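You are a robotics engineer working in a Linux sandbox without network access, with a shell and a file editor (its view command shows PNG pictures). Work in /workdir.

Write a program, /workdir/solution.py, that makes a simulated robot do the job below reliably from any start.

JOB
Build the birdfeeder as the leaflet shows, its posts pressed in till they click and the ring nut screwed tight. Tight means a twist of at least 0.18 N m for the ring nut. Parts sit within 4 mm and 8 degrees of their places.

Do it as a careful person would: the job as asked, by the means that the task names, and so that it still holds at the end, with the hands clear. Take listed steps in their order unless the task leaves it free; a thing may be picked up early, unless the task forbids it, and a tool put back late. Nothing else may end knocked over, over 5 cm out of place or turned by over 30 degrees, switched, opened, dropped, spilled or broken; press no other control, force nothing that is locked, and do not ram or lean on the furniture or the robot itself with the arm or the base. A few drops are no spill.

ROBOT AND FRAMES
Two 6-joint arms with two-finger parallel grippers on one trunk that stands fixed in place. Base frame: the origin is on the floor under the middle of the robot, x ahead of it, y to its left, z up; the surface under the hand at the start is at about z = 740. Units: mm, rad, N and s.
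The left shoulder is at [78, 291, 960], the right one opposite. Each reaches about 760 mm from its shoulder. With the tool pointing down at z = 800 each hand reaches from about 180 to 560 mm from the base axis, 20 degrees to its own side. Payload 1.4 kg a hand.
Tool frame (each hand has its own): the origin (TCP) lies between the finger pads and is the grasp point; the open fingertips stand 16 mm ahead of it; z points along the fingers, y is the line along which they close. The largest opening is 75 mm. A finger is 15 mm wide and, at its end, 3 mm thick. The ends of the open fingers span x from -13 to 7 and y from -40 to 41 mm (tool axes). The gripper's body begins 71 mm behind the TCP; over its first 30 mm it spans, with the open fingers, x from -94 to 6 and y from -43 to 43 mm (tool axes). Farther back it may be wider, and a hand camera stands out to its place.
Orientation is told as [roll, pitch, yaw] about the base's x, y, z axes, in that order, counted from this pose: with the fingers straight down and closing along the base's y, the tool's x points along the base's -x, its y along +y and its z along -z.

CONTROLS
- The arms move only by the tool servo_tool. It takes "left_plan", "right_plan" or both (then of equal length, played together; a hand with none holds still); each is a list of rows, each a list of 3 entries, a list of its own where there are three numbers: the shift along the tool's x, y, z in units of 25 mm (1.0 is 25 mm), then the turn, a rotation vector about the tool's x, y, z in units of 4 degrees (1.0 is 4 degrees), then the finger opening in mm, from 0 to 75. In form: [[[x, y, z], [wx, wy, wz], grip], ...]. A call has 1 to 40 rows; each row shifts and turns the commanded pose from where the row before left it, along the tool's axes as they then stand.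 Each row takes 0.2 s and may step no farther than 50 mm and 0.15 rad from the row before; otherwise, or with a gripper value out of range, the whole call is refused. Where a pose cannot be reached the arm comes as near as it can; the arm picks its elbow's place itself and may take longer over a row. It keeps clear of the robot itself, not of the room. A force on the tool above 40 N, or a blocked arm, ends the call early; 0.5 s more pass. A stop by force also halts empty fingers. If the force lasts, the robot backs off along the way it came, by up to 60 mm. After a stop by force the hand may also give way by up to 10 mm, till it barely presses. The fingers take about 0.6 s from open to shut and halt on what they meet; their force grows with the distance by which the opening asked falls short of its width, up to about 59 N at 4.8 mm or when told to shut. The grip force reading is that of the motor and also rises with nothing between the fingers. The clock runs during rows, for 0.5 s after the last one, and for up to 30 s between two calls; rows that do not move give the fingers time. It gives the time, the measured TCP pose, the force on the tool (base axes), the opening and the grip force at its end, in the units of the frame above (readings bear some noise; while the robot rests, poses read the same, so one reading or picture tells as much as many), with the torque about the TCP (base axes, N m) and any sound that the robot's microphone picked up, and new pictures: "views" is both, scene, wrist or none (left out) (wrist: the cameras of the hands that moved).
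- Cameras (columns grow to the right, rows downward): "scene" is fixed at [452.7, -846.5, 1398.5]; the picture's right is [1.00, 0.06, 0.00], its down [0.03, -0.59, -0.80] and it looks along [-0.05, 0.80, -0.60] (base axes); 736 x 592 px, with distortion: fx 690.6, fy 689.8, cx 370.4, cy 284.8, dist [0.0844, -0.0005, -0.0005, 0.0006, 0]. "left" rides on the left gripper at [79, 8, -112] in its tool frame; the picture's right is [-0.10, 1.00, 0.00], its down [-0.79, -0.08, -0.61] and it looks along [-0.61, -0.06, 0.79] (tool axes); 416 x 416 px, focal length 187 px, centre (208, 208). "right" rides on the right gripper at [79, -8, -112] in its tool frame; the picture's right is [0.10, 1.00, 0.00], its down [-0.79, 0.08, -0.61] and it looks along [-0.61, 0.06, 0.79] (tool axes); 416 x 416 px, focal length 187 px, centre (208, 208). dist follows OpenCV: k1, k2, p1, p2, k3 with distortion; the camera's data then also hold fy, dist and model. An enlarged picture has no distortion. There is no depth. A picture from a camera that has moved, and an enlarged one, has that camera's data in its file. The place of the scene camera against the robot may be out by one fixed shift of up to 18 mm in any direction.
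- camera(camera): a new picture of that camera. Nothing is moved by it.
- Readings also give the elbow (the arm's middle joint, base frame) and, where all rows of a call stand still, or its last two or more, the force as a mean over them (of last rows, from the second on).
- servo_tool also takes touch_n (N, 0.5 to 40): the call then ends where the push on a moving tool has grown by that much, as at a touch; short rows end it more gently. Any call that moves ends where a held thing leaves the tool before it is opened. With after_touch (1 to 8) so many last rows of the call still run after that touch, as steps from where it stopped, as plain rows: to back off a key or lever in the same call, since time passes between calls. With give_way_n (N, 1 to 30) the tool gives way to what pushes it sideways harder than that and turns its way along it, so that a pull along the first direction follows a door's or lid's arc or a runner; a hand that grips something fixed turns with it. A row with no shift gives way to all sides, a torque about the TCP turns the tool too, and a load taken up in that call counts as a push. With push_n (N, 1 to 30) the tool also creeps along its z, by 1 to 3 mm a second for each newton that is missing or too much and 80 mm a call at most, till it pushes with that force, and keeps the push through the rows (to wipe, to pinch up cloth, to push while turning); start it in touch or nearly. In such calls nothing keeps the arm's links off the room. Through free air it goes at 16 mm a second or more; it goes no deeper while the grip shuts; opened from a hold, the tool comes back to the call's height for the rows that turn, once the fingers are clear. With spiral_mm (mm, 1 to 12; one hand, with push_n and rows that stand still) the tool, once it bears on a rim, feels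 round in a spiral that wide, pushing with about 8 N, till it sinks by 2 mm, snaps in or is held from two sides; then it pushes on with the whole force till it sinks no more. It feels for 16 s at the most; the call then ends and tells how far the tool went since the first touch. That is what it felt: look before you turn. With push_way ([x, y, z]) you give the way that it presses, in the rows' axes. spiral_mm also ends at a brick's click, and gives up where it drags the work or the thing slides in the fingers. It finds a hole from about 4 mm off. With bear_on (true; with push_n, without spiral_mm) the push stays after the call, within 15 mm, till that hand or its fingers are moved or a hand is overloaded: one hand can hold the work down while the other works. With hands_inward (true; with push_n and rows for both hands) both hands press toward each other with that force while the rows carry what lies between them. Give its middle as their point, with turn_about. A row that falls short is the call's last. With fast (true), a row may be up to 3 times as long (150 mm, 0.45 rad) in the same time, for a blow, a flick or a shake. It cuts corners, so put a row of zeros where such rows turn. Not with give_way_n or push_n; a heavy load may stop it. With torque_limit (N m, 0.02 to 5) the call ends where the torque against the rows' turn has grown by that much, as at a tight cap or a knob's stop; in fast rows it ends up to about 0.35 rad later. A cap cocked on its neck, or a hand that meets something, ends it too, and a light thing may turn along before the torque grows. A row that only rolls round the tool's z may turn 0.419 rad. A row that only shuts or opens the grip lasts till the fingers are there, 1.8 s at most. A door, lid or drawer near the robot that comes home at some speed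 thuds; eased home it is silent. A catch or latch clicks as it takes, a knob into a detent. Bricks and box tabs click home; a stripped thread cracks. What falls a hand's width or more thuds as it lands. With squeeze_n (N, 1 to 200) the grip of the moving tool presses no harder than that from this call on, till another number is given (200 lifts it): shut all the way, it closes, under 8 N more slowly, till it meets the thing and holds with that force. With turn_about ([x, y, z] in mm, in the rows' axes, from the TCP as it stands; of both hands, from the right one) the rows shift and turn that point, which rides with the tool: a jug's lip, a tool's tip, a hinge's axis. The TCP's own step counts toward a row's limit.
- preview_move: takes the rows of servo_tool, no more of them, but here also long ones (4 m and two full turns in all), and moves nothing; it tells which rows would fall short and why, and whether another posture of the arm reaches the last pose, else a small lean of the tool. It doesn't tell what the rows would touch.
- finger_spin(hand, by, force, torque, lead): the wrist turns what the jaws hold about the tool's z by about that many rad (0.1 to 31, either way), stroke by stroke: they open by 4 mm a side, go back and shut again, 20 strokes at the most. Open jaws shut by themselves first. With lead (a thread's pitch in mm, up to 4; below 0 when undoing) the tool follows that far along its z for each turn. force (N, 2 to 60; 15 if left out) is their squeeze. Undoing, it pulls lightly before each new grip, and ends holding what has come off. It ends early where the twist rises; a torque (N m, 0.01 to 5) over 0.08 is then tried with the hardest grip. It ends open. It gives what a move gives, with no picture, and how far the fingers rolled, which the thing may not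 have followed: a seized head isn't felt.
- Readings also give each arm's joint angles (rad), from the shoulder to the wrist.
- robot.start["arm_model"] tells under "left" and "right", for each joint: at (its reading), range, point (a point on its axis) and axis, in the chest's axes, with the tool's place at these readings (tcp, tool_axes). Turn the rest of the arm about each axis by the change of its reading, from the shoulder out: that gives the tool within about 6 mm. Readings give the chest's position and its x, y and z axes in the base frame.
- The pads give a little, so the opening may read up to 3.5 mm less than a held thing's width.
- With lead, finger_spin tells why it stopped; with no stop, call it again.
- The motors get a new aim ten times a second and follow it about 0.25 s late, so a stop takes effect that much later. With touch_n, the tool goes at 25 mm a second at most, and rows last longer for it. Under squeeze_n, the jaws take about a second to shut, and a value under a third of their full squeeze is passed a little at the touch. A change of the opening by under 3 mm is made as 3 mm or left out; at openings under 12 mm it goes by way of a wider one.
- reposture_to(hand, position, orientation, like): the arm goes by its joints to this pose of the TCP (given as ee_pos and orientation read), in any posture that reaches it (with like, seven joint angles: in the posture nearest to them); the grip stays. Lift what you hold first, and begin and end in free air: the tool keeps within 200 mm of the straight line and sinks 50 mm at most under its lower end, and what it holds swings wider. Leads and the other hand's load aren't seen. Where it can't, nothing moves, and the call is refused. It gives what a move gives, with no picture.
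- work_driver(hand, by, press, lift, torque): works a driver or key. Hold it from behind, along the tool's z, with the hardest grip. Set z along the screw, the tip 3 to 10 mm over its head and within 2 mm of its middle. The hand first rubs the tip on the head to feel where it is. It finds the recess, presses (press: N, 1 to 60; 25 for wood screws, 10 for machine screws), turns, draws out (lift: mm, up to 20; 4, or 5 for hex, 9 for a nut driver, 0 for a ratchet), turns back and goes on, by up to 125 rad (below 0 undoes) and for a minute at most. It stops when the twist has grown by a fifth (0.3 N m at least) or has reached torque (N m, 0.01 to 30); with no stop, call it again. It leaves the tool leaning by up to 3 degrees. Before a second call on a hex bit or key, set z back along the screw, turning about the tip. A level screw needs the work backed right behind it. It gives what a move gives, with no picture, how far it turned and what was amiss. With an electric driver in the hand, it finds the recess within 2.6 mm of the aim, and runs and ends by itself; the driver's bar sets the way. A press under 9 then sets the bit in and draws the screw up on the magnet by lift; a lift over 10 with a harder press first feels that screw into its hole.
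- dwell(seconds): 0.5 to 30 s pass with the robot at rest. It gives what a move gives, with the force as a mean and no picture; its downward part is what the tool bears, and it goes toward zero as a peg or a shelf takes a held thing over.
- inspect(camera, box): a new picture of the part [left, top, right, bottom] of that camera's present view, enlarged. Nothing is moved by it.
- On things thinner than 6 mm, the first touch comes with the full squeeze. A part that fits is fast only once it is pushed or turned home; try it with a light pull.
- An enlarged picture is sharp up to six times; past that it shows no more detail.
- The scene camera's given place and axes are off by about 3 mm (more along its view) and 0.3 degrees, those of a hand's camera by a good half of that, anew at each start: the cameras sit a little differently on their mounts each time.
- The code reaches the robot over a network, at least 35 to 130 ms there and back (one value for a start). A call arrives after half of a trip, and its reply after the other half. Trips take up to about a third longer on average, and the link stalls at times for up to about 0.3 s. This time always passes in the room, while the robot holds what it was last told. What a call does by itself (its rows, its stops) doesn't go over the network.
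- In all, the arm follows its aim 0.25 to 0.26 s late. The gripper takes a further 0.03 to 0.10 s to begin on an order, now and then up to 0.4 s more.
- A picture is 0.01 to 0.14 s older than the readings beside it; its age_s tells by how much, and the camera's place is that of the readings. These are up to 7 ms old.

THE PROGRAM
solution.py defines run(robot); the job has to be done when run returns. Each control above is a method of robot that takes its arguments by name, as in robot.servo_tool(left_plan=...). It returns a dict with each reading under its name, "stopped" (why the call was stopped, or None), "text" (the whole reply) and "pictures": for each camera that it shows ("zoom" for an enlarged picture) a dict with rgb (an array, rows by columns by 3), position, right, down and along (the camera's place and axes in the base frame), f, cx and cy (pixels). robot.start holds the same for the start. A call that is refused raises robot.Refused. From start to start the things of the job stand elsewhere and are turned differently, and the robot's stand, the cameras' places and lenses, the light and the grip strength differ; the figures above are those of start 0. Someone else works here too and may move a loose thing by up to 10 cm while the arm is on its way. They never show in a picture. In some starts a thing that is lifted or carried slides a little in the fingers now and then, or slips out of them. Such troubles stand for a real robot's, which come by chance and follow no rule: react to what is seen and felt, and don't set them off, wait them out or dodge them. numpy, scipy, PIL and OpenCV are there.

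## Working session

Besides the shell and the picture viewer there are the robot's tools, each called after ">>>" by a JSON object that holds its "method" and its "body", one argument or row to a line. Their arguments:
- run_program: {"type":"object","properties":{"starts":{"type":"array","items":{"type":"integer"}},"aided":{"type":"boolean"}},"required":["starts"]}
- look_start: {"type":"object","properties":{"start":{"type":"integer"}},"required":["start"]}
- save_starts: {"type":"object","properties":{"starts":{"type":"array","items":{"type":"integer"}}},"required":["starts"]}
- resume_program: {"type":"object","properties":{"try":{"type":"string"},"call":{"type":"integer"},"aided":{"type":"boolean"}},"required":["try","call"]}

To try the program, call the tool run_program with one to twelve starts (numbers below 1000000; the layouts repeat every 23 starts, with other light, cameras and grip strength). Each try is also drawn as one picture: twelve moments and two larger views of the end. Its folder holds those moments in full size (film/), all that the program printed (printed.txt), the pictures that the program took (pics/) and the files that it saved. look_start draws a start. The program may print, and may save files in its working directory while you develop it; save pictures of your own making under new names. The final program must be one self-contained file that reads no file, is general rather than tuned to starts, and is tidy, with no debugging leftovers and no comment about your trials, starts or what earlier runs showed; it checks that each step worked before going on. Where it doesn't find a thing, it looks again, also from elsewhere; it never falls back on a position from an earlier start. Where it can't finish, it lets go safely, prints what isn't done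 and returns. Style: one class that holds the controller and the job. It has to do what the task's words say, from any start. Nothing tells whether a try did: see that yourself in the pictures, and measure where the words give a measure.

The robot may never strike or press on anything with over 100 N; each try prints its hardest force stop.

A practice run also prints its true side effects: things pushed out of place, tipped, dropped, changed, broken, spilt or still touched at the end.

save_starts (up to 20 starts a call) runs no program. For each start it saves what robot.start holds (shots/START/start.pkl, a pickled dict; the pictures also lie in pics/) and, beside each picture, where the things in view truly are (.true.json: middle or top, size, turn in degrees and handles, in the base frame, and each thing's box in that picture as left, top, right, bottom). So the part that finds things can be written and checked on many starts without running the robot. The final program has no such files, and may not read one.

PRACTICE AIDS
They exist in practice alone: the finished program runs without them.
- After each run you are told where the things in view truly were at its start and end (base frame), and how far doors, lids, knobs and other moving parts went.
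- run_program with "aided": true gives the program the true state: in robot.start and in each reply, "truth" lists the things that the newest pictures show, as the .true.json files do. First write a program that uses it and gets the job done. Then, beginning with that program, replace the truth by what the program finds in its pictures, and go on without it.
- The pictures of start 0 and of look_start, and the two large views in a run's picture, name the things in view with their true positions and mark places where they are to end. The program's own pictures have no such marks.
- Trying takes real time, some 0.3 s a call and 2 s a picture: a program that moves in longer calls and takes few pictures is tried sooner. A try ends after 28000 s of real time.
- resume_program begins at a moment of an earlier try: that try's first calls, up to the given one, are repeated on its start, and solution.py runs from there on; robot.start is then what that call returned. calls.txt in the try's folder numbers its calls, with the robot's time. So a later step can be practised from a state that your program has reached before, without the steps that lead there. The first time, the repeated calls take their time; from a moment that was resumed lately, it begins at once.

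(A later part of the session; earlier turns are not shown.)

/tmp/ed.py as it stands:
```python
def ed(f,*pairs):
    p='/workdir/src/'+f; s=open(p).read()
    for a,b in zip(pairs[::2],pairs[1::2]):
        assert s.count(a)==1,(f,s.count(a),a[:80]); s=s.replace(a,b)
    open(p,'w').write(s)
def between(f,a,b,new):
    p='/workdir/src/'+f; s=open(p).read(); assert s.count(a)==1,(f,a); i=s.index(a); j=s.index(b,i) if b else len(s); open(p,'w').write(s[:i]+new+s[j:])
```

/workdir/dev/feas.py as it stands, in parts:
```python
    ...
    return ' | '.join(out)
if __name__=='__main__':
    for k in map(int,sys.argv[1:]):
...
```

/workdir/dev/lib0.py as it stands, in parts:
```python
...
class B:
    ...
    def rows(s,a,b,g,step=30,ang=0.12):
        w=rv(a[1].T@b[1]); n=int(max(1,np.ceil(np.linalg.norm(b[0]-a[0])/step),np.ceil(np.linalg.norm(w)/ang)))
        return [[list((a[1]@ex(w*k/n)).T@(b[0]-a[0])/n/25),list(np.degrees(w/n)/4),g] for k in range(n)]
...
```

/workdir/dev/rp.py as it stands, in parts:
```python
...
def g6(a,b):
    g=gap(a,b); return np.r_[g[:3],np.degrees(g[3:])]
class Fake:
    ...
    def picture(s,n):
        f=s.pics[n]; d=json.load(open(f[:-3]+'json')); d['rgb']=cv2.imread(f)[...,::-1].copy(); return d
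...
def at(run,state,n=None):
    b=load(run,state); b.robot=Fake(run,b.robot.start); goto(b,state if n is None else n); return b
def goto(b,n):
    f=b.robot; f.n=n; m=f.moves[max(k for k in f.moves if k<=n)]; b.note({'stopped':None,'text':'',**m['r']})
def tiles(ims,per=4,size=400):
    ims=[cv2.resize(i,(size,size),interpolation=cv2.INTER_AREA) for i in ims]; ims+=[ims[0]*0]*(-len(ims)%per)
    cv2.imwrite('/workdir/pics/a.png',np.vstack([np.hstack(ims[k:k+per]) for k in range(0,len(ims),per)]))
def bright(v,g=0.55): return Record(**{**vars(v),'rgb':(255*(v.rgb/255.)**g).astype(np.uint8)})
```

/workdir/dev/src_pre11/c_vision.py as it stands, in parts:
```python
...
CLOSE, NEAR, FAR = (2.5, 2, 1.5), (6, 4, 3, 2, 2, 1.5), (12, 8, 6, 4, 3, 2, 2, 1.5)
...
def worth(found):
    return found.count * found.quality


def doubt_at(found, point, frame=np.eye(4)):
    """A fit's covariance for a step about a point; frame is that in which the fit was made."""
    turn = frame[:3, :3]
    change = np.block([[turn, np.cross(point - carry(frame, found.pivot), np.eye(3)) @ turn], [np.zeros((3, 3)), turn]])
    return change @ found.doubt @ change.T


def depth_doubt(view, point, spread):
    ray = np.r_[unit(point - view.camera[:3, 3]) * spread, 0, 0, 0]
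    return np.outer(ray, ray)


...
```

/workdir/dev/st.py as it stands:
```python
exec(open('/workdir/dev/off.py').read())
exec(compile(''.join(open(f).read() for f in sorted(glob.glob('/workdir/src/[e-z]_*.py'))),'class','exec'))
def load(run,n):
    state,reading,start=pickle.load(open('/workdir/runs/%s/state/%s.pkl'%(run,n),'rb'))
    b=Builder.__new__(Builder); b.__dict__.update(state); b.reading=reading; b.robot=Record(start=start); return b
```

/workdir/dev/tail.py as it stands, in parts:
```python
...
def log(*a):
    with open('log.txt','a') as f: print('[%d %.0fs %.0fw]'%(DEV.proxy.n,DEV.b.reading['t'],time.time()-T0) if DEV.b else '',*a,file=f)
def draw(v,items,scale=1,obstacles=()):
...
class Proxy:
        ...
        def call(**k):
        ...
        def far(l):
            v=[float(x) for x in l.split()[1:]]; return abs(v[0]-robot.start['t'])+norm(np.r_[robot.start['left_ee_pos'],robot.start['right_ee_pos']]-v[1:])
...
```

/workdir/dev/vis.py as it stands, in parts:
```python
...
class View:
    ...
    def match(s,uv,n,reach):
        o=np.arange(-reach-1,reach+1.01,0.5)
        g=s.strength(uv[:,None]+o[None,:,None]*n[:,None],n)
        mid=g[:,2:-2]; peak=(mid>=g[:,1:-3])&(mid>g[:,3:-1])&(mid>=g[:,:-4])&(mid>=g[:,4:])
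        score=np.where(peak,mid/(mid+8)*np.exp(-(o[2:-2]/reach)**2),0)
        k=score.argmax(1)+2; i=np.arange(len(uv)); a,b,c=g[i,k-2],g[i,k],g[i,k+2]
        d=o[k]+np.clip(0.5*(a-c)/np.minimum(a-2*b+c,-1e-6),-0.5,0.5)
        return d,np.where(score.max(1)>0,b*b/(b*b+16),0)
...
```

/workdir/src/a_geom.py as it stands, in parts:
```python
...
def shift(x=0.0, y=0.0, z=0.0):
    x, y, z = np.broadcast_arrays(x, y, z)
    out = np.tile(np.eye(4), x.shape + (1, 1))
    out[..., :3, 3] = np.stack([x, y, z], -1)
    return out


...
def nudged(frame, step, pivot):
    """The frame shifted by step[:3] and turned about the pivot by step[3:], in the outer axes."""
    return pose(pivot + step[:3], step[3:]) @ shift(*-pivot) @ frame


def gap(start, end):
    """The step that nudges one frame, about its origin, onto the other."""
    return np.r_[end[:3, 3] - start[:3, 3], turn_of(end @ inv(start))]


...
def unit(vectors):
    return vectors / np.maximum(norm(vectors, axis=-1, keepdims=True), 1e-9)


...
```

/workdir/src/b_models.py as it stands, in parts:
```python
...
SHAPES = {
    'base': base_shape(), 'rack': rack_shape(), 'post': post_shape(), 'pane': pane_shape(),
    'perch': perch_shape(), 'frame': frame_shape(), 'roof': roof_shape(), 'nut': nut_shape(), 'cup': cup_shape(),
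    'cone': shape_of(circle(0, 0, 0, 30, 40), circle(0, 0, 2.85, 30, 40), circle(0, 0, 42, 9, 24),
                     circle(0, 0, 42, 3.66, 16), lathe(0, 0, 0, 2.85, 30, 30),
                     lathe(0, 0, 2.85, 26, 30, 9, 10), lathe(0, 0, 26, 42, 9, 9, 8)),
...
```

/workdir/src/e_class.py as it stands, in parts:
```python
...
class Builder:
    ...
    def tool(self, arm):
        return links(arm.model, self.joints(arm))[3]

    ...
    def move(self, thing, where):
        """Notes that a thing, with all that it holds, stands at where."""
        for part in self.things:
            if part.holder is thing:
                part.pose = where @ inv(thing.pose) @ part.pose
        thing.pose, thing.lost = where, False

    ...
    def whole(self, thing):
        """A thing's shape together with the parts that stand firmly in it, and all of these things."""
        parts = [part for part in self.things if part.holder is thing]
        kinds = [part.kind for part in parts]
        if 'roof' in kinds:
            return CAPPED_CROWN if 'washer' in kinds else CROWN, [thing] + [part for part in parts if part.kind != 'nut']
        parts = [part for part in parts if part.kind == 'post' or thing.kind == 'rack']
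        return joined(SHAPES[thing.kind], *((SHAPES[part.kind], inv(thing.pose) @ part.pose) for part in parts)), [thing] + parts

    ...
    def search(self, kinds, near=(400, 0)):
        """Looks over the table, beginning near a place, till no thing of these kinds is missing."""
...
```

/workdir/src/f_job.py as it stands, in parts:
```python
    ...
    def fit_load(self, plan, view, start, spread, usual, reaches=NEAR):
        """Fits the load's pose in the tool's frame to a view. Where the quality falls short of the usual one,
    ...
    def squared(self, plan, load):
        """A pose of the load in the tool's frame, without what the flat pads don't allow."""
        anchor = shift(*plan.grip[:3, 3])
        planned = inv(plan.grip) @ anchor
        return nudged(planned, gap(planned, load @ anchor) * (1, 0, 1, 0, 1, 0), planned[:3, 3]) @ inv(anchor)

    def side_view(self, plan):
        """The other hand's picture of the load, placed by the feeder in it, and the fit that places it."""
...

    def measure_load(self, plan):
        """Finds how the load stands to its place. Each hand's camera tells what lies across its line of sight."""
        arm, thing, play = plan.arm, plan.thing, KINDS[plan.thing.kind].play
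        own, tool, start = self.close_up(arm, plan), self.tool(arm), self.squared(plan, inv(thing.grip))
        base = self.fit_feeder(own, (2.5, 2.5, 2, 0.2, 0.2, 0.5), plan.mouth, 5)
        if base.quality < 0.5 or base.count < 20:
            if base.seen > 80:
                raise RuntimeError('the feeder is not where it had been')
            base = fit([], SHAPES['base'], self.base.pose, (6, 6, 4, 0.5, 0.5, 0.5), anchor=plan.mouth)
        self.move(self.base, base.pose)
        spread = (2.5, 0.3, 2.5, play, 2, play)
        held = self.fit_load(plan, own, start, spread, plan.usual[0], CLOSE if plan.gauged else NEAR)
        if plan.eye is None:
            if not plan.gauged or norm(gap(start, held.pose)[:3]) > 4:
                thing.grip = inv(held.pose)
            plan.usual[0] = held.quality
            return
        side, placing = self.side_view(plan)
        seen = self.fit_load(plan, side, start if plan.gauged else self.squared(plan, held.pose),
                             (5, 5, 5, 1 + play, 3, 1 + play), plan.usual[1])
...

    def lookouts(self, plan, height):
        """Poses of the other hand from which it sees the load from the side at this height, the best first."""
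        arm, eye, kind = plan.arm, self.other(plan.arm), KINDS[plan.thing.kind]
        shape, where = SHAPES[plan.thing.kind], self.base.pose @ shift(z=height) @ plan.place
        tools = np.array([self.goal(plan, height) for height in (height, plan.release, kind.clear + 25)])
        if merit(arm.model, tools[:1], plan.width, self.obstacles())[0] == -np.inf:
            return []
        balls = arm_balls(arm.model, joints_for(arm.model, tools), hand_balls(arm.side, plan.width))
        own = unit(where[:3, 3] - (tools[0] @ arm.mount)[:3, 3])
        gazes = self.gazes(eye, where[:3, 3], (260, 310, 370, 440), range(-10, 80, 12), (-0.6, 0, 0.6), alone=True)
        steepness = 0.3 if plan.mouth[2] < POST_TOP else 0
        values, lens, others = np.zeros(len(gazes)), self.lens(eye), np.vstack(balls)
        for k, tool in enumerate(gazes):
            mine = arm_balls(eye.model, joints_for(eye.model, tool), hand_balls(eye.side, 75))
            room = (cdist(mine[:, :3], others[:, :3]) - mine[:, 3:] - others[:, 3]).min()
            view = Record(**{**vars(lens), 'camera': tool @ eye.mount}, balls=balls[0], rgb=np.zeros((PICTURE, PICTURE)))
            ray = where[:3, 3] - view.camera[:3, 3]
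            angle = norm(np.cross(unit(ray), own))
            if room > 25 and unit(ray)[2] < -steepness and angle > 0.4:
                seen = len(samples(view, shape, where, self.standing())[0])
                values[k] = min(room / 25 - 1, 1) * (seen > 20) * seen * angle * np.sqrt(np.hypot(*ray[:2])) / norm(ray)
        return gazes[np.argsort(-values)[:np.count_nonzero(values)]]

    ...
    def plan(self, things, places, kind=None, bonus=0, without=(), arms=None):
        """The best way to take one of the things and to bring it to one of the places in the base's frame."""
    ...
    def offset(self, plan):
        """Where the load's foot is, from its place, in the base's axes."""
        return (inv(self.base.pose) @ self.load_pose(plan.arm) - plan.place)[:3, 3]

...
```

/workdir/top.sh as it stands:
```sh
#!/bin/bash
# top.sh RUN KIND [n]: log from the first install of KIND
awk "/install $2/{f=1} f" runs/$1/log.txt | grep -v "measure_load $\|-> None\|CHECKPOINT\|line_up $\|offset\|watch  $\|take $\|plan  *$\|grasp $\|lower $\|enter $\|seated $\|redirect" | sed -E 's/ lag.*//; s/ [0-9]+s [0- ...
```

```bash
cd /workdir && for s in 1 3 7 11 0 2 8 9 10; do echo "== $s"; ./top.sh 049_start$s nut 400 130 | awk '/let_go base/{print; exit} {print}' | grep -E "plan (left|right)|held|seen|enter|reach|stopped" | sed -E 's/reply.*/STOP/; s/seen None/seen/' | awk '/plan/{buf=$0; n=0; next} {a[n++]=$0} END{print buf; print a[0]; for(i=(n>5?n-4:1);i<n;i++) print a[i]}'; done
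```

```text
== 1
[776] plan left v6.4 [316.3 279.6] 70/35/0 -> [0. 0.] 86/-65/-1 rel 0.0 grip [1.1 11.2 9.6]
[785] held 16.6 [0.6 0. -0.0 0. -0. -0.]
[824] step<enter [2.2 -2.5 6.6] rot [0.3 -0.1 -0.4] F [0.7, 0.5, 0.5]
[826] seen [1.0 -0.9 6.7] rot [0.4 0.4 0.3] F [0.7, 0.5, 0.5]
[827] glide<enter [2.7 -1.7 0.5] rot [0.1 0.2 0.1] F [-0.5, 0.1, 0.3]
[828] glide<reach [2.9 -0.7 -1.0] rot [-0.6 0.0 -0.4] F [-8.1, 0.3, 1.9]
== 3
[1007] plan left v7.3 [252.3 -8.8] -66/35/0 -> [0. 0.] -155/-64/0 rel 0.0 grip [0.3 11.2 9.9]
[1020] held 16.9 [0.5 -0. 0.4 0. -0. -0.]
[1033] step<enter [1.3 -2.3 7.9] rot [0.1 -0.0 -0.0] F [-0.6, 2.6, -0.3]
[1035] seen [0.3 -0.6 7.7] rot [-0.9 -0.0 0.4] F [-0.6, 2.6, -0.3]
[1036] glide<enter [0.6 -1.3 -1.4] rot [-1.0 -0.1 0.4] F [-1.0, 0.1, -0.1]
[1037] glide<reach [-1.4 3.5 0.3] rot [-0.7 -0.1 -0.1] F [-0.9, 4.7, -1.6]
== 7
[864] plan left v7.8 [373.3 244.4] -49/45/0 -> [0. 0.] -151/-57/0 rel 0.0 grip [-0.1 10.7 10.3]
[873] held 16.7 [0.0 0. 0.0 0. -0. -0.]
[894] step<enter [2.2 -1.0 5.1] rot [0.1 0.2 -0.1] F [-0.2, 0.0, 0.9]
[896] seen [0.0 -0.0 5.7] rot [0.1 0.3 -0.1] F [-0.2, 0.0, 0.9]
[897] glide<enter [1.8 -0.7 0.9] rot [0.0 -0.1 -0.3] F [-0.2, 0.8, 0.1]
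[898] glide<reach [0.9 0.3 -2.2] rot [0.0 0.2 0.0] F [-2.5, 3.2, 0.9]
== 11
[805] plan left v6.9 [360.5 239.4] -87/45/0 -> [0. 0.] -145/-56/0 rel 0.0 grip [-0.6 10.6 10.4]
[814] held 16.8 [0.1 0. -0.2 0. 0. -0.]
[833] step<enter [-2.1 0.5 8.2] rot [-0.6 -0.6 -0.0] F [0.4, 0.5, 1.2]
[835] seen [0.3 0.8 8.6] rot [-0.5 -0.5 -0.2] F [0.4, 0.5, 1.2]
[836] glide<enter [-2.4 -0.0 0.3] rot [-0.1 -0.3 -0.4] F [-0.7, 0.3, 1.1]
[837] glide<reach [-1.9 0.0 -0.4] rot [0.0 -0.3 0.4] F [-4.0, 8.5, 1.5]
== 0
[904] plan left v7.3 [417.3 370.8] -68/45/0 -> [0. 0.] 91/-57/0 rel 0.0 grip [-0.1 10.7 10.2]
[913] held 16.8 [-0.5 0. 0.1 0. 0. -0.]
[938] step<enter [0.0 1.2 5.9] rot [0.0 0.2 0.0] F [-1.4, -0.1, 0.6]
[940] seen [0.2 -0.0 6.8] rot [0.0 0.2 -0.] F [-1.4, -0.1, 0.6]
[941] glide<enter [0.1 1.3 -1.1] rot [0.0 0.2 0.1] F [-0.7, 0.2, 1.0]
[942] glide<reach [-0.0 1.2 -1.1] rot [0.1 0.2 0.1] F [-2.8, -1.7, 0.0]
== 2
[1095] plan left v1.7 [283.2 95.2] -101/35/0 -> [0. 0.] -140/-68/0 rel 0.0 grip [-0.9 11.3 9.0]
[1105] held 16.6 [-0.4 0. -0.8 -0. 0. -0.]
[1117] step<enter [1.2 1.8 8.6] rot [0.4 -0.2 0.1] F [1.0, 1.1, 0.7]
[1119] seen [0.4 -0.0 8.4] rot [0.7 0.2 0.0] F [1.0, 1.1, 0.7]
[1120] glide<enter [1.5 1.1 -0.4] rot [0.6 -0.2 0.1] F [-0.6, -0.4, 2.7]
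[1121] glide<reach [1.1 0.5 -0.0] rot [0.8 -0.0 0.3] F [-3.0, 5.2, 0.9]
== 8
[947] plan left v14.2 [310.6 276.3] -82/45/0 -> [0. 0.] -37/44/0 rel 0.0 grip [3.9 -0.0 38.5]
[959] held 6.3 [-0.9 0. -0.5 0. 0. -0.]
[975] step<enter [-0.0 0.8 6.4] rot [-0.0 -0.2 0.4] F [0.4, -0.5, 0.1]
[977] seen [-0.0 0.6 7.8] rot [0.1 -0.1 0.5] F [0.4, -0.5, 0.1]
[978] glide<enter [-0.1 1.1 -0.0] rot [0.1 -0.1 0.5] F [0.0, 0.2, 0.8]
[979] glide<reach [-2.9 -3.1 0.3] rot [0.0 -0.1 0.7] F [5.6, 1.2, 1.5]
== 9
[1048] plan right v5.7 [380.4 128.] -5/45/0 -> [0. 0.] 146/-57/0 rel 0.0 grip [-0.3 10.7 10.2]
[1059] held 16.6 [-0.6 -0. -1.4 0. 0. -0.]
[1077] step<enter [-0.6 -0.5 7.8] rot [-0.4 -0.0 0.1] F [0.1, -0.3, 2.0]
[1079] seen [-0.6 -0.0 7.4] rot [-0.2 -0.0 0.0] F [0.1, -0.3, 2.0]
[1080] glide<enter [-1.7 0.9 0.6] rot [-0.2 -0.5 0.0] F [1.3, 1.6, -0.1]
[1081] glide<reach [-0.4 0.6 -1.7] rot [-0.7 -0.7 0.3] F [0.1, -5.4, 0.5]
== 10
[802] plan left v7.9 [376.8 248.3] -34/45/0 -> [0. 0.] 73/-56/0 rel 0.0 grip [-0.1 10.7 10.3]
[811] held 16.8 [0.4 0. -0.4 -0. 0. -0.]
[823] step<enter [1.2 1.9 9.2] rot [0.1 0.2 0.3] F [-4.6, -0.5, -0.9]
[825] seen [0.1 0.6 9.3] rot [-0.0 0.0 0.0] F [-4.6, -0.5, -0.9]
[826] glide<enter [0.8 1.8 0.7] rot [0.1 -0.1 -0.0] F [-0.5, 0.1, 1.8]
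[827] glide<reach [0.9 1.4 0.4] rot [-0.9 -0.1 0.2] F [3.5, 0.6, 3.1]
```

```bash
cd /workdir && for s in 5 6; do echo "== $s"; awk '/withdraw/{f=1} f' runs/049_start$s/log.txt | sed -E 's/ lag.*//; s/ [0-9]+s [0-9]*w\]/]/; s/ +/ /g' | cut -c1-140 | head -14; done; echo; for s in 0 3 8 9; do echo "== $s"; grep -B9 "lower RAISED" runs/049_start$s/log.txt | grep -E "glide|seen|RAISED" | sed -E 's/ w [0-9.]+$//; s/ [0-9]+s [0-9]*w\]/]/; s/ +/ /g; s/([0-9]\.[0-9])[0-9]/\1/g' | cut -c1-130 | head -12; done
```

```text
== 5
[964] withdraw
[964] redirect 
[964] -> False
[965] END ['1 of the parts "washer" not put in', '1 of the parts "nut" not put in', 'the ring nut is not screwed tight']
== 6
[1022] withdraw
[1022] redirect 
[1022] -> False
[1023] END ['1 of the parts "washer" not put in', '1 of the parts "nut" not put in', 'the ring nut is not screwed tight']

== 0
[816] glide<reach [ 0.2 -0.9 9.5] rot [-0.3 -0.0 0.1] F [-4.7, 3.0, -1.5] lag [0. 0. 0.]
[817] glide<reach [ 0.4 -0.8 9.5] rot [-0.3 -0.0 0.1] F [-4.3, 1.7, -1.6] lag [0. 0. 0.]
[818] glide<reach [1.2 0.1 9.5] rot [-0.0 0.2 0.1] F [-3.9, 2.1, -2.6] lag [0. 0. 0.]
[819] glide<reach [ 1.5 0.5 10.1] rot [ 0.0 -0.2 -0.0] F [-3.4, 2.8, -1.4] lag [0. 0. 0.]
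[819] lower RAISED the washer does not slide home
== 3
[822] glide<reach [ 1.3 -2.6 14.3] rot [0.1 0.2 0.1] F [-3.5, 2.4, -2.6] lag [0. 0. 0.]
[823] glide<reach [ 1.5 -0.9 3.8] rot [0.2 0.6 0.1] F [-5.4, 3.8, -1.9] lag [0. 0. 0.]
[824] glide<reach [0.4 0.4 3.3] rot [-0.3 0.3 0.4] F [-1.4, 1.7, 0.2] lag [0. 0. 0.]
[825] glide<reach [0.5 0.7 3.0] rot [-0.3 0.3 0.4] F [-5.4, 3.3, 0.9] lag [0. 0. 0.]
[825] lower RAISED the roof does not slide home
== 8
[860] glide<reach [-1.2 0.4 8.3] rot [-0.7 -0.1 0.2] F [-3.8, 3.1, 0.0] lag [0. 0. 0.]
[861] glide<reach [-0.3 0.1 8.2] rot [-0.0 -0.0 0.1] F [-4.0, 2.8, -2.6] lag [0. 0. 0.]
[862] glide<reach [-0.1 1.2 7.9] rot [-0. 0.1 0.1] F [-5.1, 3.8, -2.1] lag [0. 0. 0.]
[863] glide<reach [-0.0 1.6 8.0] rot [-0.2 -0.3 0.2] F [-3.9, 3.3, -1.9] lag [0. 0. 0.]
[863] lower RAISED the washer does not slide home
== 9
[592] seen None [ 0.2 0.6 18.4 ] rot [-0.4 -0.3 1.1] F [0.5, -0.1, 2.0] lag [ 3.5 -0.5 -1.2]
[593] glide<enter [-1.1 0.4 2.2] rot [-0.4 -0.6 1.0] F [0.8, -0.3, 2.8] lag [ 2.4 -0.6 -2.5]
[594] glide<reach [-0.7 0.9 2.5] rot [-0.3 -0.5 0.9] F [1.1, -0.6, -1.9] lag [-0.3 0.8 -5.5]
[595] glide<reach [-0.7 0.9 2.5] rot [-0.3 -0.5 0.8] F [1.0, -0.5, -1.3] lag [-0.3 0.8 -5.5]
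[596] glide<reach [-0.7 0.9 2.5] rot [-0.3 -0.5 0.8] F [0.5, -1.0, -0.7] lag [-0.3 0.8 -5.5]
[597] glide<reach [-0.7 0.9 2.5] rot [-0.3 -0.5 0.8] F [1.5, -0.4, -1.9] lag [-0.3 0.8 -5.5]
[597] lower RAISED the cup does not slide home
[869] glide<reach [ 0.8 -0.2 15.8] rot [ 0.3 0.2 -0.1] F [-3.9, 3.6, -1.1] lag [0. 0. 0.]
[870] glide<reach [ 1.1 -0.1 15.8] rot [ 0.5 0.3 -0.0] F [-4.5, 4.5, -2.2] lag [0. 0. 0.]
[871] glide<reach [ 0.5 -0.8 16.1 ] rot [ 0.3 0.2 -0.0] F [-4.0, 3.2, -3.5] lag [0. 0. 0.]
[872] glide<reach [ 0.3 -0.5 14.7 ] rot [ 0.3 0.1 -0.0] F [-1.9, 3.1, -3.8] lag [0. 0. 0.]
[872] lower RAISED the roof does not slide home
```

```bash
cd /workdir && ./top.sh 049_start0 washer 60 130 | grep -v "fit fit_f\|fit meas" | sed -E 's/reply.*/STOP/' | head -42; cat > /tmp/r10.py <<'E'
exec(open('/workdir/dev/rp.py').read())
ims=[]
for run,ns in (('049_start0',range(813,822)),('049_start8',range(857,866))):
    f=Fake(run,None)
    for n in ns:
        if n in f.pics:
            im=f.picture(n)['rgb']; im=(255*(im/255.)**0.7).astype(np.uint8)[...,::-1].copy()
            if 'zoom' not in f.pics[n]: im=cv2.resize(im[120:340,100:320],(416,416),interpolation=cv2.INTER_CUBIC)
            cv2.putText(im,run[-6:]+' %d'%n,(5,20),0,0.6,(0,0,255),2); ims.append(im)
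tiles(ims,4,380)
E
python3 /tmp/r10.py && echo ok
```

```text
[785] install washer
[785] search ['base', 'rack', 'washer'] 
[785] plan washer
[785] plan left v8.8 [250.2 97.1] -105/24/0 -> [0. 0.] -29/23/0 rel 0.0 grip [0.6 2.4 18.4]
[794] held 24.4 [0.5 0. -1.2 0. 0. 0.]
[800] eye [-228.8 -121.2 30.0] 26/73/-1
[802] seen None [7.7 11.6 24.3] rot [-0.4 0.0 -1.2] F [-1.3, 1.4, -0.6]
[803] step<line_up [1.4 -0.0 23.3] rot [0.0 0.0 0.2] F [4.9, -1.5, 1.1]
[805] seen None [-3.8 -3.0 27.] rot [-0.2 -0.4 -0.0] F [4.9, -1.5, 1.1]
[806] step<enter [-0.9 -2.2 19.8] rot [-0.2 -0.1 0.1] F [2.2, -1.4, 2.3]
[808] seen None [-2. -3.2 21.5] rot [0.1 0.7 0.0] F [2.2, -1.4, 2.3]
[809] step<enter [1.4 -0.5 18.1] rot [0.1 0.6 -0.0] F [2.0, -1.2, 1.3]
[811] seen None [1.5 0.1 17.8] rot [0.0 1.1 -0.1] F [2.0, -1.2, 1.3]
[812] step<enter [-0.2 -0.9 17.3] rot [0.0 0.2 0.2] F [2.6, -1.0, 1.7]
[814] seen None [-0.5 -0.6 16.6] rot [0.0 0.9 0.1] F [2.6, -1.0, 1.7]
[815] glide<enter [0.8 -0.7 10.0] rot [0.0 0.9 0.1] F [4.0, -1.9, 2.8]
[816] STOP
[816] glide<reach [0.2 -0.9 9.5] rot [-0.3 -0.0 0.1] F [-4.7, 3.0, -1.5]
[817] STOP
[817] glide<reach [0.4 -0.8 9.5] rot [-0.3 -0.0 0.1] F [-4.3, 1.7, -1.6]
[818] STOP
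[818] glide<reach [1.2 0.1 9.5] rot [-0.0 0.2 0.1] F [-3.9, 2.1, -2.6]
[819] STOP
[819] glide<reach [1.5 0.5 10.1] rot [0.0 -0.2 -0.0] F [-3.4, 2.8, -1.4]
[819] lower RAISED the washer does not slide home
[819] install RAISED the washer does not slide home
[821] TROUBLE the washer does not slide home []
[822] glide<reach [0.5 0.8 41.4] rot [0.2 0.2 -0.0] F [-4.7, 2.4, -2.5]
[822] install washer
[822] find_base right
[823] strayed base
[823] search ['base'] 
[825] scan right ['base']
[827] identify base no s0.5/0.5 q0.2 61 [380.8 42. 730.7 0.1 -0.4 -107.4]
[828] scan right ['base']
[830] identify base no s0.4/0.4 q0.3 87 [404.2 112.1 729.9 1.7 -4.1 88.8]
[831] scan right ['base']
[833] identify base no s0.4/0.5 q0.2 64 [435.9 88.1 738. 4.9 -1.4 7.3]
[835] scan right ['base']
[837] identify base no s0.4/0.3 q0.2 14 [394.6 64.5 739.2 -0.7 2.3 82.7]
[838] identify base no s0.4/0.5 q0.5 53 [430.1 90.8 741.6 -1.4 0.8 85.3]
[840] scan right ['base']
ok
```

View /workdir/pics/a.png

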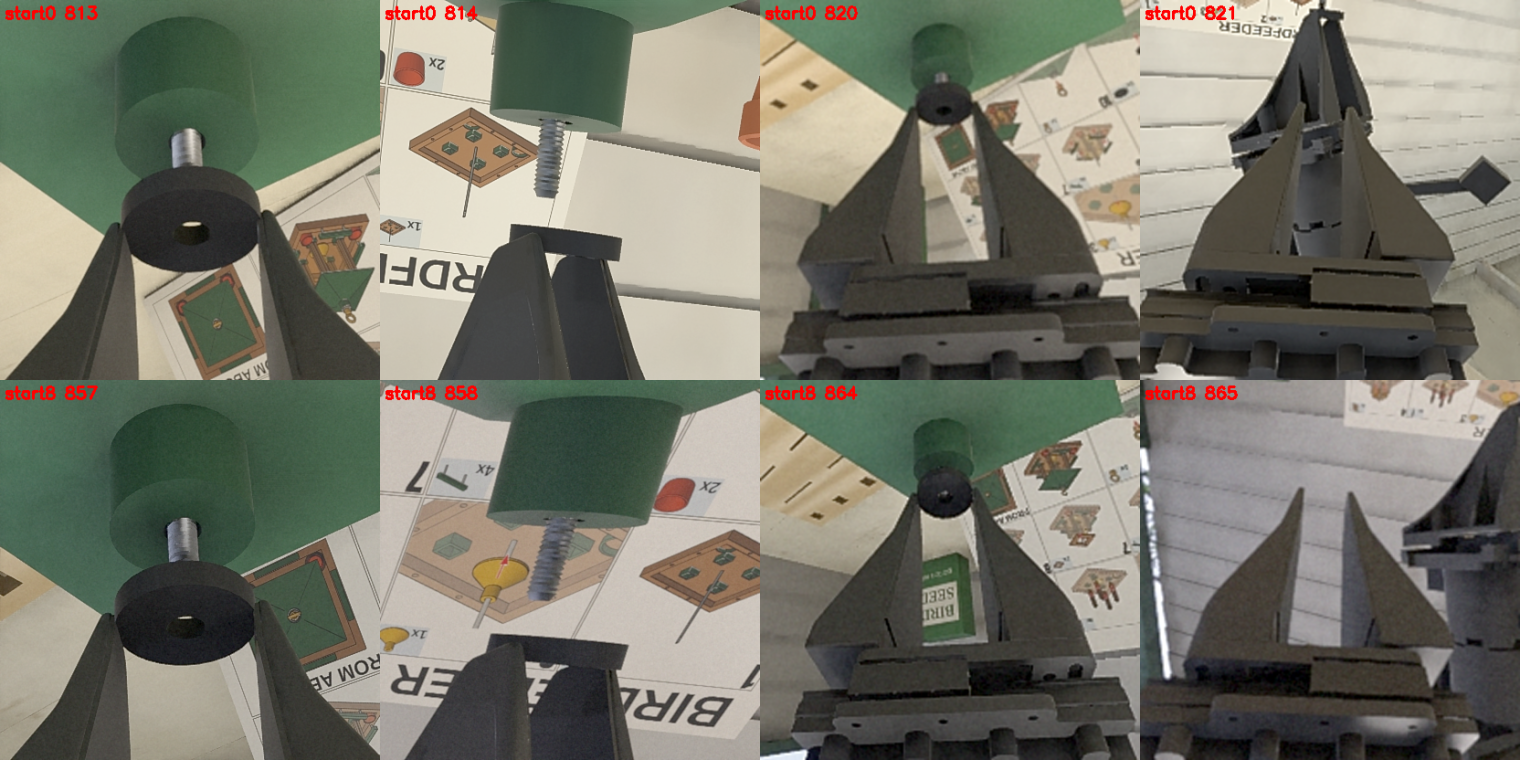

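```bash
cd /workdir && cp -r src dev/src049 && cat > /tmp/e1.py <<'E'
exec(open('/workdir/dev/ed.py').read())
between('f_job.py',"        spread = (2.5, 0.3, 2.5, play, 2, play)\n","    def lookouts(self",'''        spread, loose = (2.5, 0.3, 2.5, play, 2, play), (5, 5, 5, 1 + play, 3, 1 + play)
        held = self.fit_load(plan, own, start, spread, plan.usual[0], CLOSE if plan.gauged else NEAR)
        if plan.eye is None:
            if not plan.gauged or norm(gap(start, held.pose)[:3]) > 4:
                thing.grip = inv(held.pose)
            plan.usual[0] = max(held.quality, 0.7)
            return
        side, placing = self.side_view(plan)
        seen = self.fit_load(plan, side, start if plan.gauged else self.squared(plan, held.pose), loose, plan.usual[1])
        if not seen.count and (not held.count or not base.count):
            raise RuntimeError('the %s cannot be seen in the hand' % thing.kind)
        foot = (tool @ held.pose)[:3, 3]
        of_base, of_eye = doubt_at(base, foot), doubt_at(placing, foot) + depth_doubt(side, foot, 3)

        def joint(near, far):
            of_load, miss = doubt_at(near, foot, tool) + depth_doubt(own, foot, 1.5), gap(tool @ near.pose, tool @ far.pose)
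            pull = np.linalg.solve(of_base + of_load + of_eye + doubt_at(far, foot, tool), miss) * bool(far.count)
            return Record(base=nudged(base.pose, -of_base @ pull, foot), load=nudged(tool @ near.pose, of_load @ pull, foot),
                          value=1.3 * worth(near) / (worth(held) + 1) + worth(far) / (worth(seen) + 1) - pull @ miss / 30,
                          discord=pull @ miss, qualities=[max(near.quality, 0.7), max(far.quality, 0.7)],DBG=(near,far))

        options = [joint(held, seen)]
        if options[0].discord > 8:
            ray = unit(held.pose[:3, 3] - arm.mount[:3, 3])
            options += [joint(self.fit_load(plan, own, self.squared(plan, pose), spread, 0, CLOSE), seen)
                        for pose in (start, seen.pose, inv(tool) @ options[0].load)]
            options += [joint(held, self.fit_load(plan, side, shift(*ray * depth) @ held.pose, loose, 0, CLOSE))
                        for depth in range(-6, 7, 2)]
        best = max(options, key=lambda option: option.value)
        self.DBG=(options,best,base,placing,own,side)
        self.move(self.base, best.base)
        thing.grip, plan.gauged, plan.usual = inv(best.load) @ tool, True, best.qualities

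''')
ed('e_class.py',"parts = [part for part in parts if part.kind == 'post' or thing.kind == 'rack']","parts = [part for part in parts if part.kind in ('post', 'frame') or thing.kind == 'rack']")
E
cat dev/ed.py; python3 /tmp/e1.py && cat > dev/replay.py <<'E'
"""replay recorded measure_load calls with the present code: python3 dev/replay.py RUNPREFIX start:kind[:call[:limit]] ..."""
exec(open('/workdir/dev/rp.py').read())
import re
def pk(run,n,pat):
    f=sorted(glob.glob('/workdir/runs/%s/v/%04d_%s.pkl'%(run,n,pat)),key=len); return [pickle.load(open(x,'rb')) for x in f]
def vec(t): return np.array(re.search(r'\[(.*?)\]',t)[1].split(),float)
def sequences(run):
    L=open('/workdir/runs/%s/log.txt'%run).read().split('\n'); out=[]; cur=None; kind=None; held=None
    for l in L:
        m=re.match(r'\[(\d+) \S+ \S+\] +(.*)',l)
        if not m: continue
        n,t=int(m[1]),m[2]
        if t.startswith('install ') and 'RAISED' not in t: kind=t.split()[1]; cur=None
        if t.startswith('held '): held=vec(t)
        if t.strip()=='line_up' and cur is None: cur=dict(kind=kind,ms=[],fits=[],state=None,watch=None,held=held); out.append(cur)
        if cur is None: continue
        if t.startswith('fit fit_feeder') and not cur['ms'] and cur['watch'] is None: cur['fits'].append(n)
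        if t.startswith('eye '): cur['watch']=n
        if t.startswith('measure_load') and 'RAISED' not in t: cur['ms'].append(dict(n=n,out=''))
        if t.startswith('seen '): cur['ms'][-1].update(end=n,old=vec(t))
        if t.startswith('glide<enter'): cur['ms'][-1]['out']='try '+str(vec(t).round(1))
        if t.strip()=='lower' and cur['ms']: cur['ms'][-1]['out']+=' IN'
        if t.startswith('lower RAISED'): cur['ms'][-1]['out']+=' STUCK'
        if t.startswith('CHECKPOINT') and cur['state'] is None: cur['state']=n
    return [c for c in out if c['ms'] and c['state'] and c['watch']]
def replay(run,c,limit=99,show=True,ims=None):
    b=at(run,c['state']); p=b.task; arm=p.arm; rows=[]
    if arm.load is None: return rows
    p.gauged=False; p.usual=[0.95,0.95]; p.thing.grip=inv(shift(*c['held'][:3])@inv(p.grip))
    w=pk(run,c['watch'],'fit_feeder_*')[-1]; p.eye=inv(w['pose'])@w['camera']
    if c['kind']!='roof': b.move(b.base,pk(run,c['fits'][0],'fit_feeder_*')[-1]['pose'])
    for m in c['ms'][:limit]:
        if 'end' not in m: continue
        if m['end']==m['n']+1: p.eye=None
        goto(b,m['n']); b.DBG=None; t=time.time()
        try: b.measure_load(p); err=''
        except RuntimeError as e: err=str(e)
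        d=b.DBG; off=b.offset(p); a=p.grip[:3,3]; dg=g6(inv(p.grip)@shift(*a),inv(p.thing.grip)@shift(*a)); info=''
        if d:
            o,best,base,placing,own,side=d; near,far=best.DBG
            info='q %.2f/%d %.2f/%d|%.2f/%d %.2f/%d chi %.0f>%.0f #%d'%(base.quality,base.count,near.quality,near.count,placing.quality,placing.count,far.quality,far.count,o[0].discord,best.discord,[x is best for x in o].index(True))
            if ims is not None:
                T=b.tool(arm); sh=SHAPES[c['kind']]; W=b.whole(b.base)[0]
                ims+=[draw(bright(own,.7),[(sh,T@near.pose),(W,base.pose)],2),draw(bright(side,.7),[(sh,T@far.pose),(W,base.pose)],2)]
        rows.append(dict(off=off,old=m['old'],err=err,dg=dg,out=m['out'],n=m['n'],info=info,run=run,kind=c['kind']))
        if show: print(run[-7:],c['kind'],m['n'],'new',off.round(1),'old',m['old'].round(1),'G',dg.round(1),err or info,m['out'],flush=True)
    return rows
if __name__=='__main__':
    np.set_printoptions(precision=1,suppress=True,linewidth=200,formatter={'float':lambda x:'%.1f'%x}); ims=[]
    for a in sys.argv[2:]:
        s,kind,*rest=a.split(':'); run=sys.argv[1]+'_start'+s
        for c in sequences(run):
            if kind in(c['kind'],'all') and (not rest or not rest[0] or c['ms'][0]['n']<=int(rest[0])<=c['ms'][-1]['n']+2): replay(run,c,int(rest[1]) if len(rest)>1 else 99,ims=ims if kind!='all' else None)
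    if ims: tiles(ims[-12:])
E
python3 dev/replay.py 049 5:washer:755 0:washer:801 8:washer:857 6:roof::6
```

```text
def ed(f,*pairs):
    p='/workdir/src/'+f; s=open(p).read()
    for a,b in zip(pairs[::2],pairs[1::2]):
        assert s.count(a)==1,(f,s.count(a),a[:80]); s=s.replace(a,b)
    open(p,'w').write(s)
def between(f,a,b,new):
    p='/workdir/src/'+f; s=open(p).read(); assert s.count(a)==1,(f,a); i=s.index(a); j=s.index(b,i) if b else len(s); open(p,'w').write(s[:i]+new+s[j:])
_start5 washer 754 new [-4.5 -0.7 40.0] old [-13.4 -8.5 25.8] G [-0.4 0.3 -1.7 -0.1 -0.1 0.0] q 0.86/64 0.88/59|0.77/64 0.77/27 chi 127>5 #5 
_start5 washer 757 new [4.9 6.0 36.1] old [-8.2 -6.9 25.9] G [-1.3 0.2 0.2 -0.1 -1.0 0.0] q 0.75/54 0.87/59|0.80/70 0.51/25 chi 157>6 #8 
_start5 washer 760 new [17.7 16.3 27.3] old [-3.3 -4.0 30.3] G [0.1 0.4 -2.4 -0.4 -0.1 0.1] q 0.90/46 0.93/62|0.60/44 0.88/36 chi 4>4 #0 
_start0 washer 800 new [4.3 6.7 29.9] old [7.8 11.6 24.4] G [-2.2 -0.4 2.3 -0.0 -0.4 0.1] q 0.88/65 0.88/58|0.67/47 0.69/38 chi 31>10 #10 
_start0 washer 803 new [-6.9 -7.7 33.8] old [-3.9 -3.0 27.0] G [0.5 -0.1 -2.7 -0.1 -0.2 0.1] q 1.00/59 0.94/62|0.65/47 0.78/28 chi 318>8 #4 
_start0 washer 806 new [-2.8 -4.5 26.7] old [-2.0 -3.2 21.5] G [-0.1 -0.2 -1.7 -0.2 -0.1 0.1] q 1.00/38 0.88/59|0.61/44 0.57/28 chi 3>3 #0 
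_start0 washer 809 new [0.7 -0.9 23.0] old [1.5 0.2 17.8] G [-0.1 -0.1 -1.9 0.1 0.4 -0.0] q 0.84/41 0.87/58|0.64/46 0.64/34 chi 1>1 #0 
_start0 washer 812 new [-1.2 -1.7 22.1] old [-0.5 -0.7 16.7] G [0.0 -0.1 -2.0 0.2 0.2 -0.1] q 0.80/32 0.90/60|0.68/49 0.67/37 chi 3>3 #0 try [0.8 -0.8 10.1] IN STUCK
_start8 washer 835 new [-4.8 -0.2 37.7] old [-0.9 6.7 25.2] G [-0.3 -0.2 -1.2 0.1 0.3 -0.1] q 0.88/65 0.88/60|0.77/62 0.74/28 chi 290>7 #5 
_start8 washer 838 new [-3.2 -3.6 30.1] old [0.3 2.6 24.6] G [-0.9 -0.4 0.4 -0.5 -1.2 0.2] q 0.95/63 0.87/59|0.80/67 0.69/37 chi 278>23 #9 
_start8 washer 841 new [-4.3 -8.0 26.8] old [-2.6 -4.6 21.5] G [0.4 -0.1 -2.4 0.2 0.2 -0.1] q 1.00/33 0.87/59|0.79/66 0.64/23 chi 40>2 #5 
_start8 washer 844 new [-2.2 -5.5 23.3] old [1.6 0.9 18.2] G [0.9 -0.2 -3.2 -0.3 -0.0 0.1] q 0.95/37 0.91/62|0.85/71 0.69/27 chi 10>10 #3 
_start8 washer 847 new [-2.0 -4.2 23.1] old [1.0 1.0 18.0] G [0.3 -0.1 -2.3 0.2 0.4 -0.1] q 1.00/35 0.90/61|0.80/67 0.75/30 chi 1>1 #0 
_start8 washer 850 new [-2.1 -3.8 23.5] old [0.6 1.0 18.2] G [0.2 -0.1 -2.0 0.2 0.2 -0.1] q 0.89/34 0.88/60|0.81/68 0.75/40 chi 1>1 #0 
_start8 washer 853 new [-2.7 -5.2 23.2] old [-0.8 -1.9 18.0] G [0.1 -0.1 -1.9 0.2 0.5 -0.1] q 0.97/31 0.94/64|0.79/66 0.81/44 chi 1>1 #0 
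_start8 washer 856 new [-1.0 -2.0 23.5] old [0.4 0.5 18.2] G [-0.1 -0.1 -1.5 0.4 0.3 -0.2] q 0.87/40 0.85/58|0.80/67 0.68/39 chi 15>2 #7 try [0.2 -0.3 9.4] IN STUCK
_start6 roof 805 new [-1.2 -4.3 90.7] old [-1.2 -4.1 90.5] G [0.4 -0.0 1.0 -0.0 -2.4 -0.2] q 0.00/0 0.00/0|0.87/284 0.77/119 chi 2>2 #0 
_start6 roof 808 new [11.8 -3.9 88.1] old [0.8 -1.5 91.2] G [1.6 0.0 0.8 -0.1 -1.4 -0.3] q 0.71/24 0.53/83|0.87/286 0.78/118 chi 18>18 #0 
_start6 roof 811 new [9.9 -1.1 83.4] old [-0.5 0.3 86.3] G [2.1 0.0 -0.2 -0.1 -0.4 -0.2] q 0.00/0 0.57/88|0.88/277 0.77/123 chi 14>14 #3 try [0.2 0.1 80.3]
_start6 roof 815 new [7.5 3.7 84.4] old [-2.5 5.2 87.3] G [2.1 0.0 -0.2 -0.0 -0.2 -0.1] q 0.00/0 0.53/82|0.89/283 0.77/121 chi 3>3 #0 
_start6 roof 818 new [7.5 0.1 82.0] old [-2.1 1.2 84.9] G [1.4 0.0 0.6 -0.1 0.0 -0.1] q 0.00/0 0.54/83|0.85/265 0.79/122 chi 1>1 #0 
_start6 roof 821 new [8.8 -0.0 81.2] old [0.4 0.8 83.6] G [1.4 -0.0 0.6 0.1 0.2 0.0] q 0.00/0 0.54/84|0.87/270 0.77/122 chi 0>0 #0 try [0.1 0.8 79.2]
```

```bash
cd /workdir && python3 dev/replay.py 049 6:roof::3 3:roof::1 9:roof::1 0:roof::1 | cut -c1-170
```

```text
_start6 roof 805 new [-1.2 -4.3 90.7] old [-1.2 -4.1 90.5] G [0.4 -0.0 1.0 -0.0 -2.4 -0.2] q 0.00/0 0.00/0|0.87/284 0.77/119 chi 2>2 #0 
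_start6 roof 808 new [11.8 -3.9 88.1] old [0.8 -1.5 91.2] G [1.6 0.0 0.8 -0.1 -1.4 -0.3] q 0.71/24 0.53/83|0.87/286 0.78/118 chi 18>18 #0 
_start6 roof 811 new [9.9 -1.1 83.4] old [-0.5 0.3 86.3] G [2.1 0.0 -0.2 -0.1 -0.4 -0.2] q 0.00/0 0.57/88|0.88/277 0.77/123 chi 14>14 #3 try [0.2 0.1 80.3]
_start3 roof 806 new [2.0 -7.8 95.3] old [2.2 -6.7 95.6] G [-0.2 -0.2 -0.8 0.3 0.2 0.1] q 0.00/0 0.84/152|0.79/371 0.94/169 chi 0>0 #0 
_start3 roof 908 new [4.0 -4.3 100.1] old [3.8 -5.3 99.5] G [0.2 -0.0 -0.8 0.3 2.2 0.3] q 0.00/0 0.00/0|0.79/487 0.93/169 chi 5>5 #0 
_start9 roof 859 new [12.1 -2.0 94.9] old [12.8 -1.9 94.0] G [-0.0 0.1 0.7 -0.2 0.1 0.1] q 0.00/0 0.91/144|0.90/299 0.90/133 chi 0>0 #0 
_start9 roof 966 new [4.6 -4.9 96.9] old [1.4 -6.3 93.0] G [0.9 0.0 -1.0 -0.4 -1.1 -0.7] q 0.00/0 0.00/0|0.77/389 0.91/125 chi 16>15 #3 
_start0 roof 771 new [-0.3 -6.0 102.5] old [-0.5 -5.6 102.4] G [-2.1 -0.1 0.1 0.1 0.2 -0.4] q 0.00/0 0.93/132|0.90/317 0.90/104 chi 0>0 #0 
```

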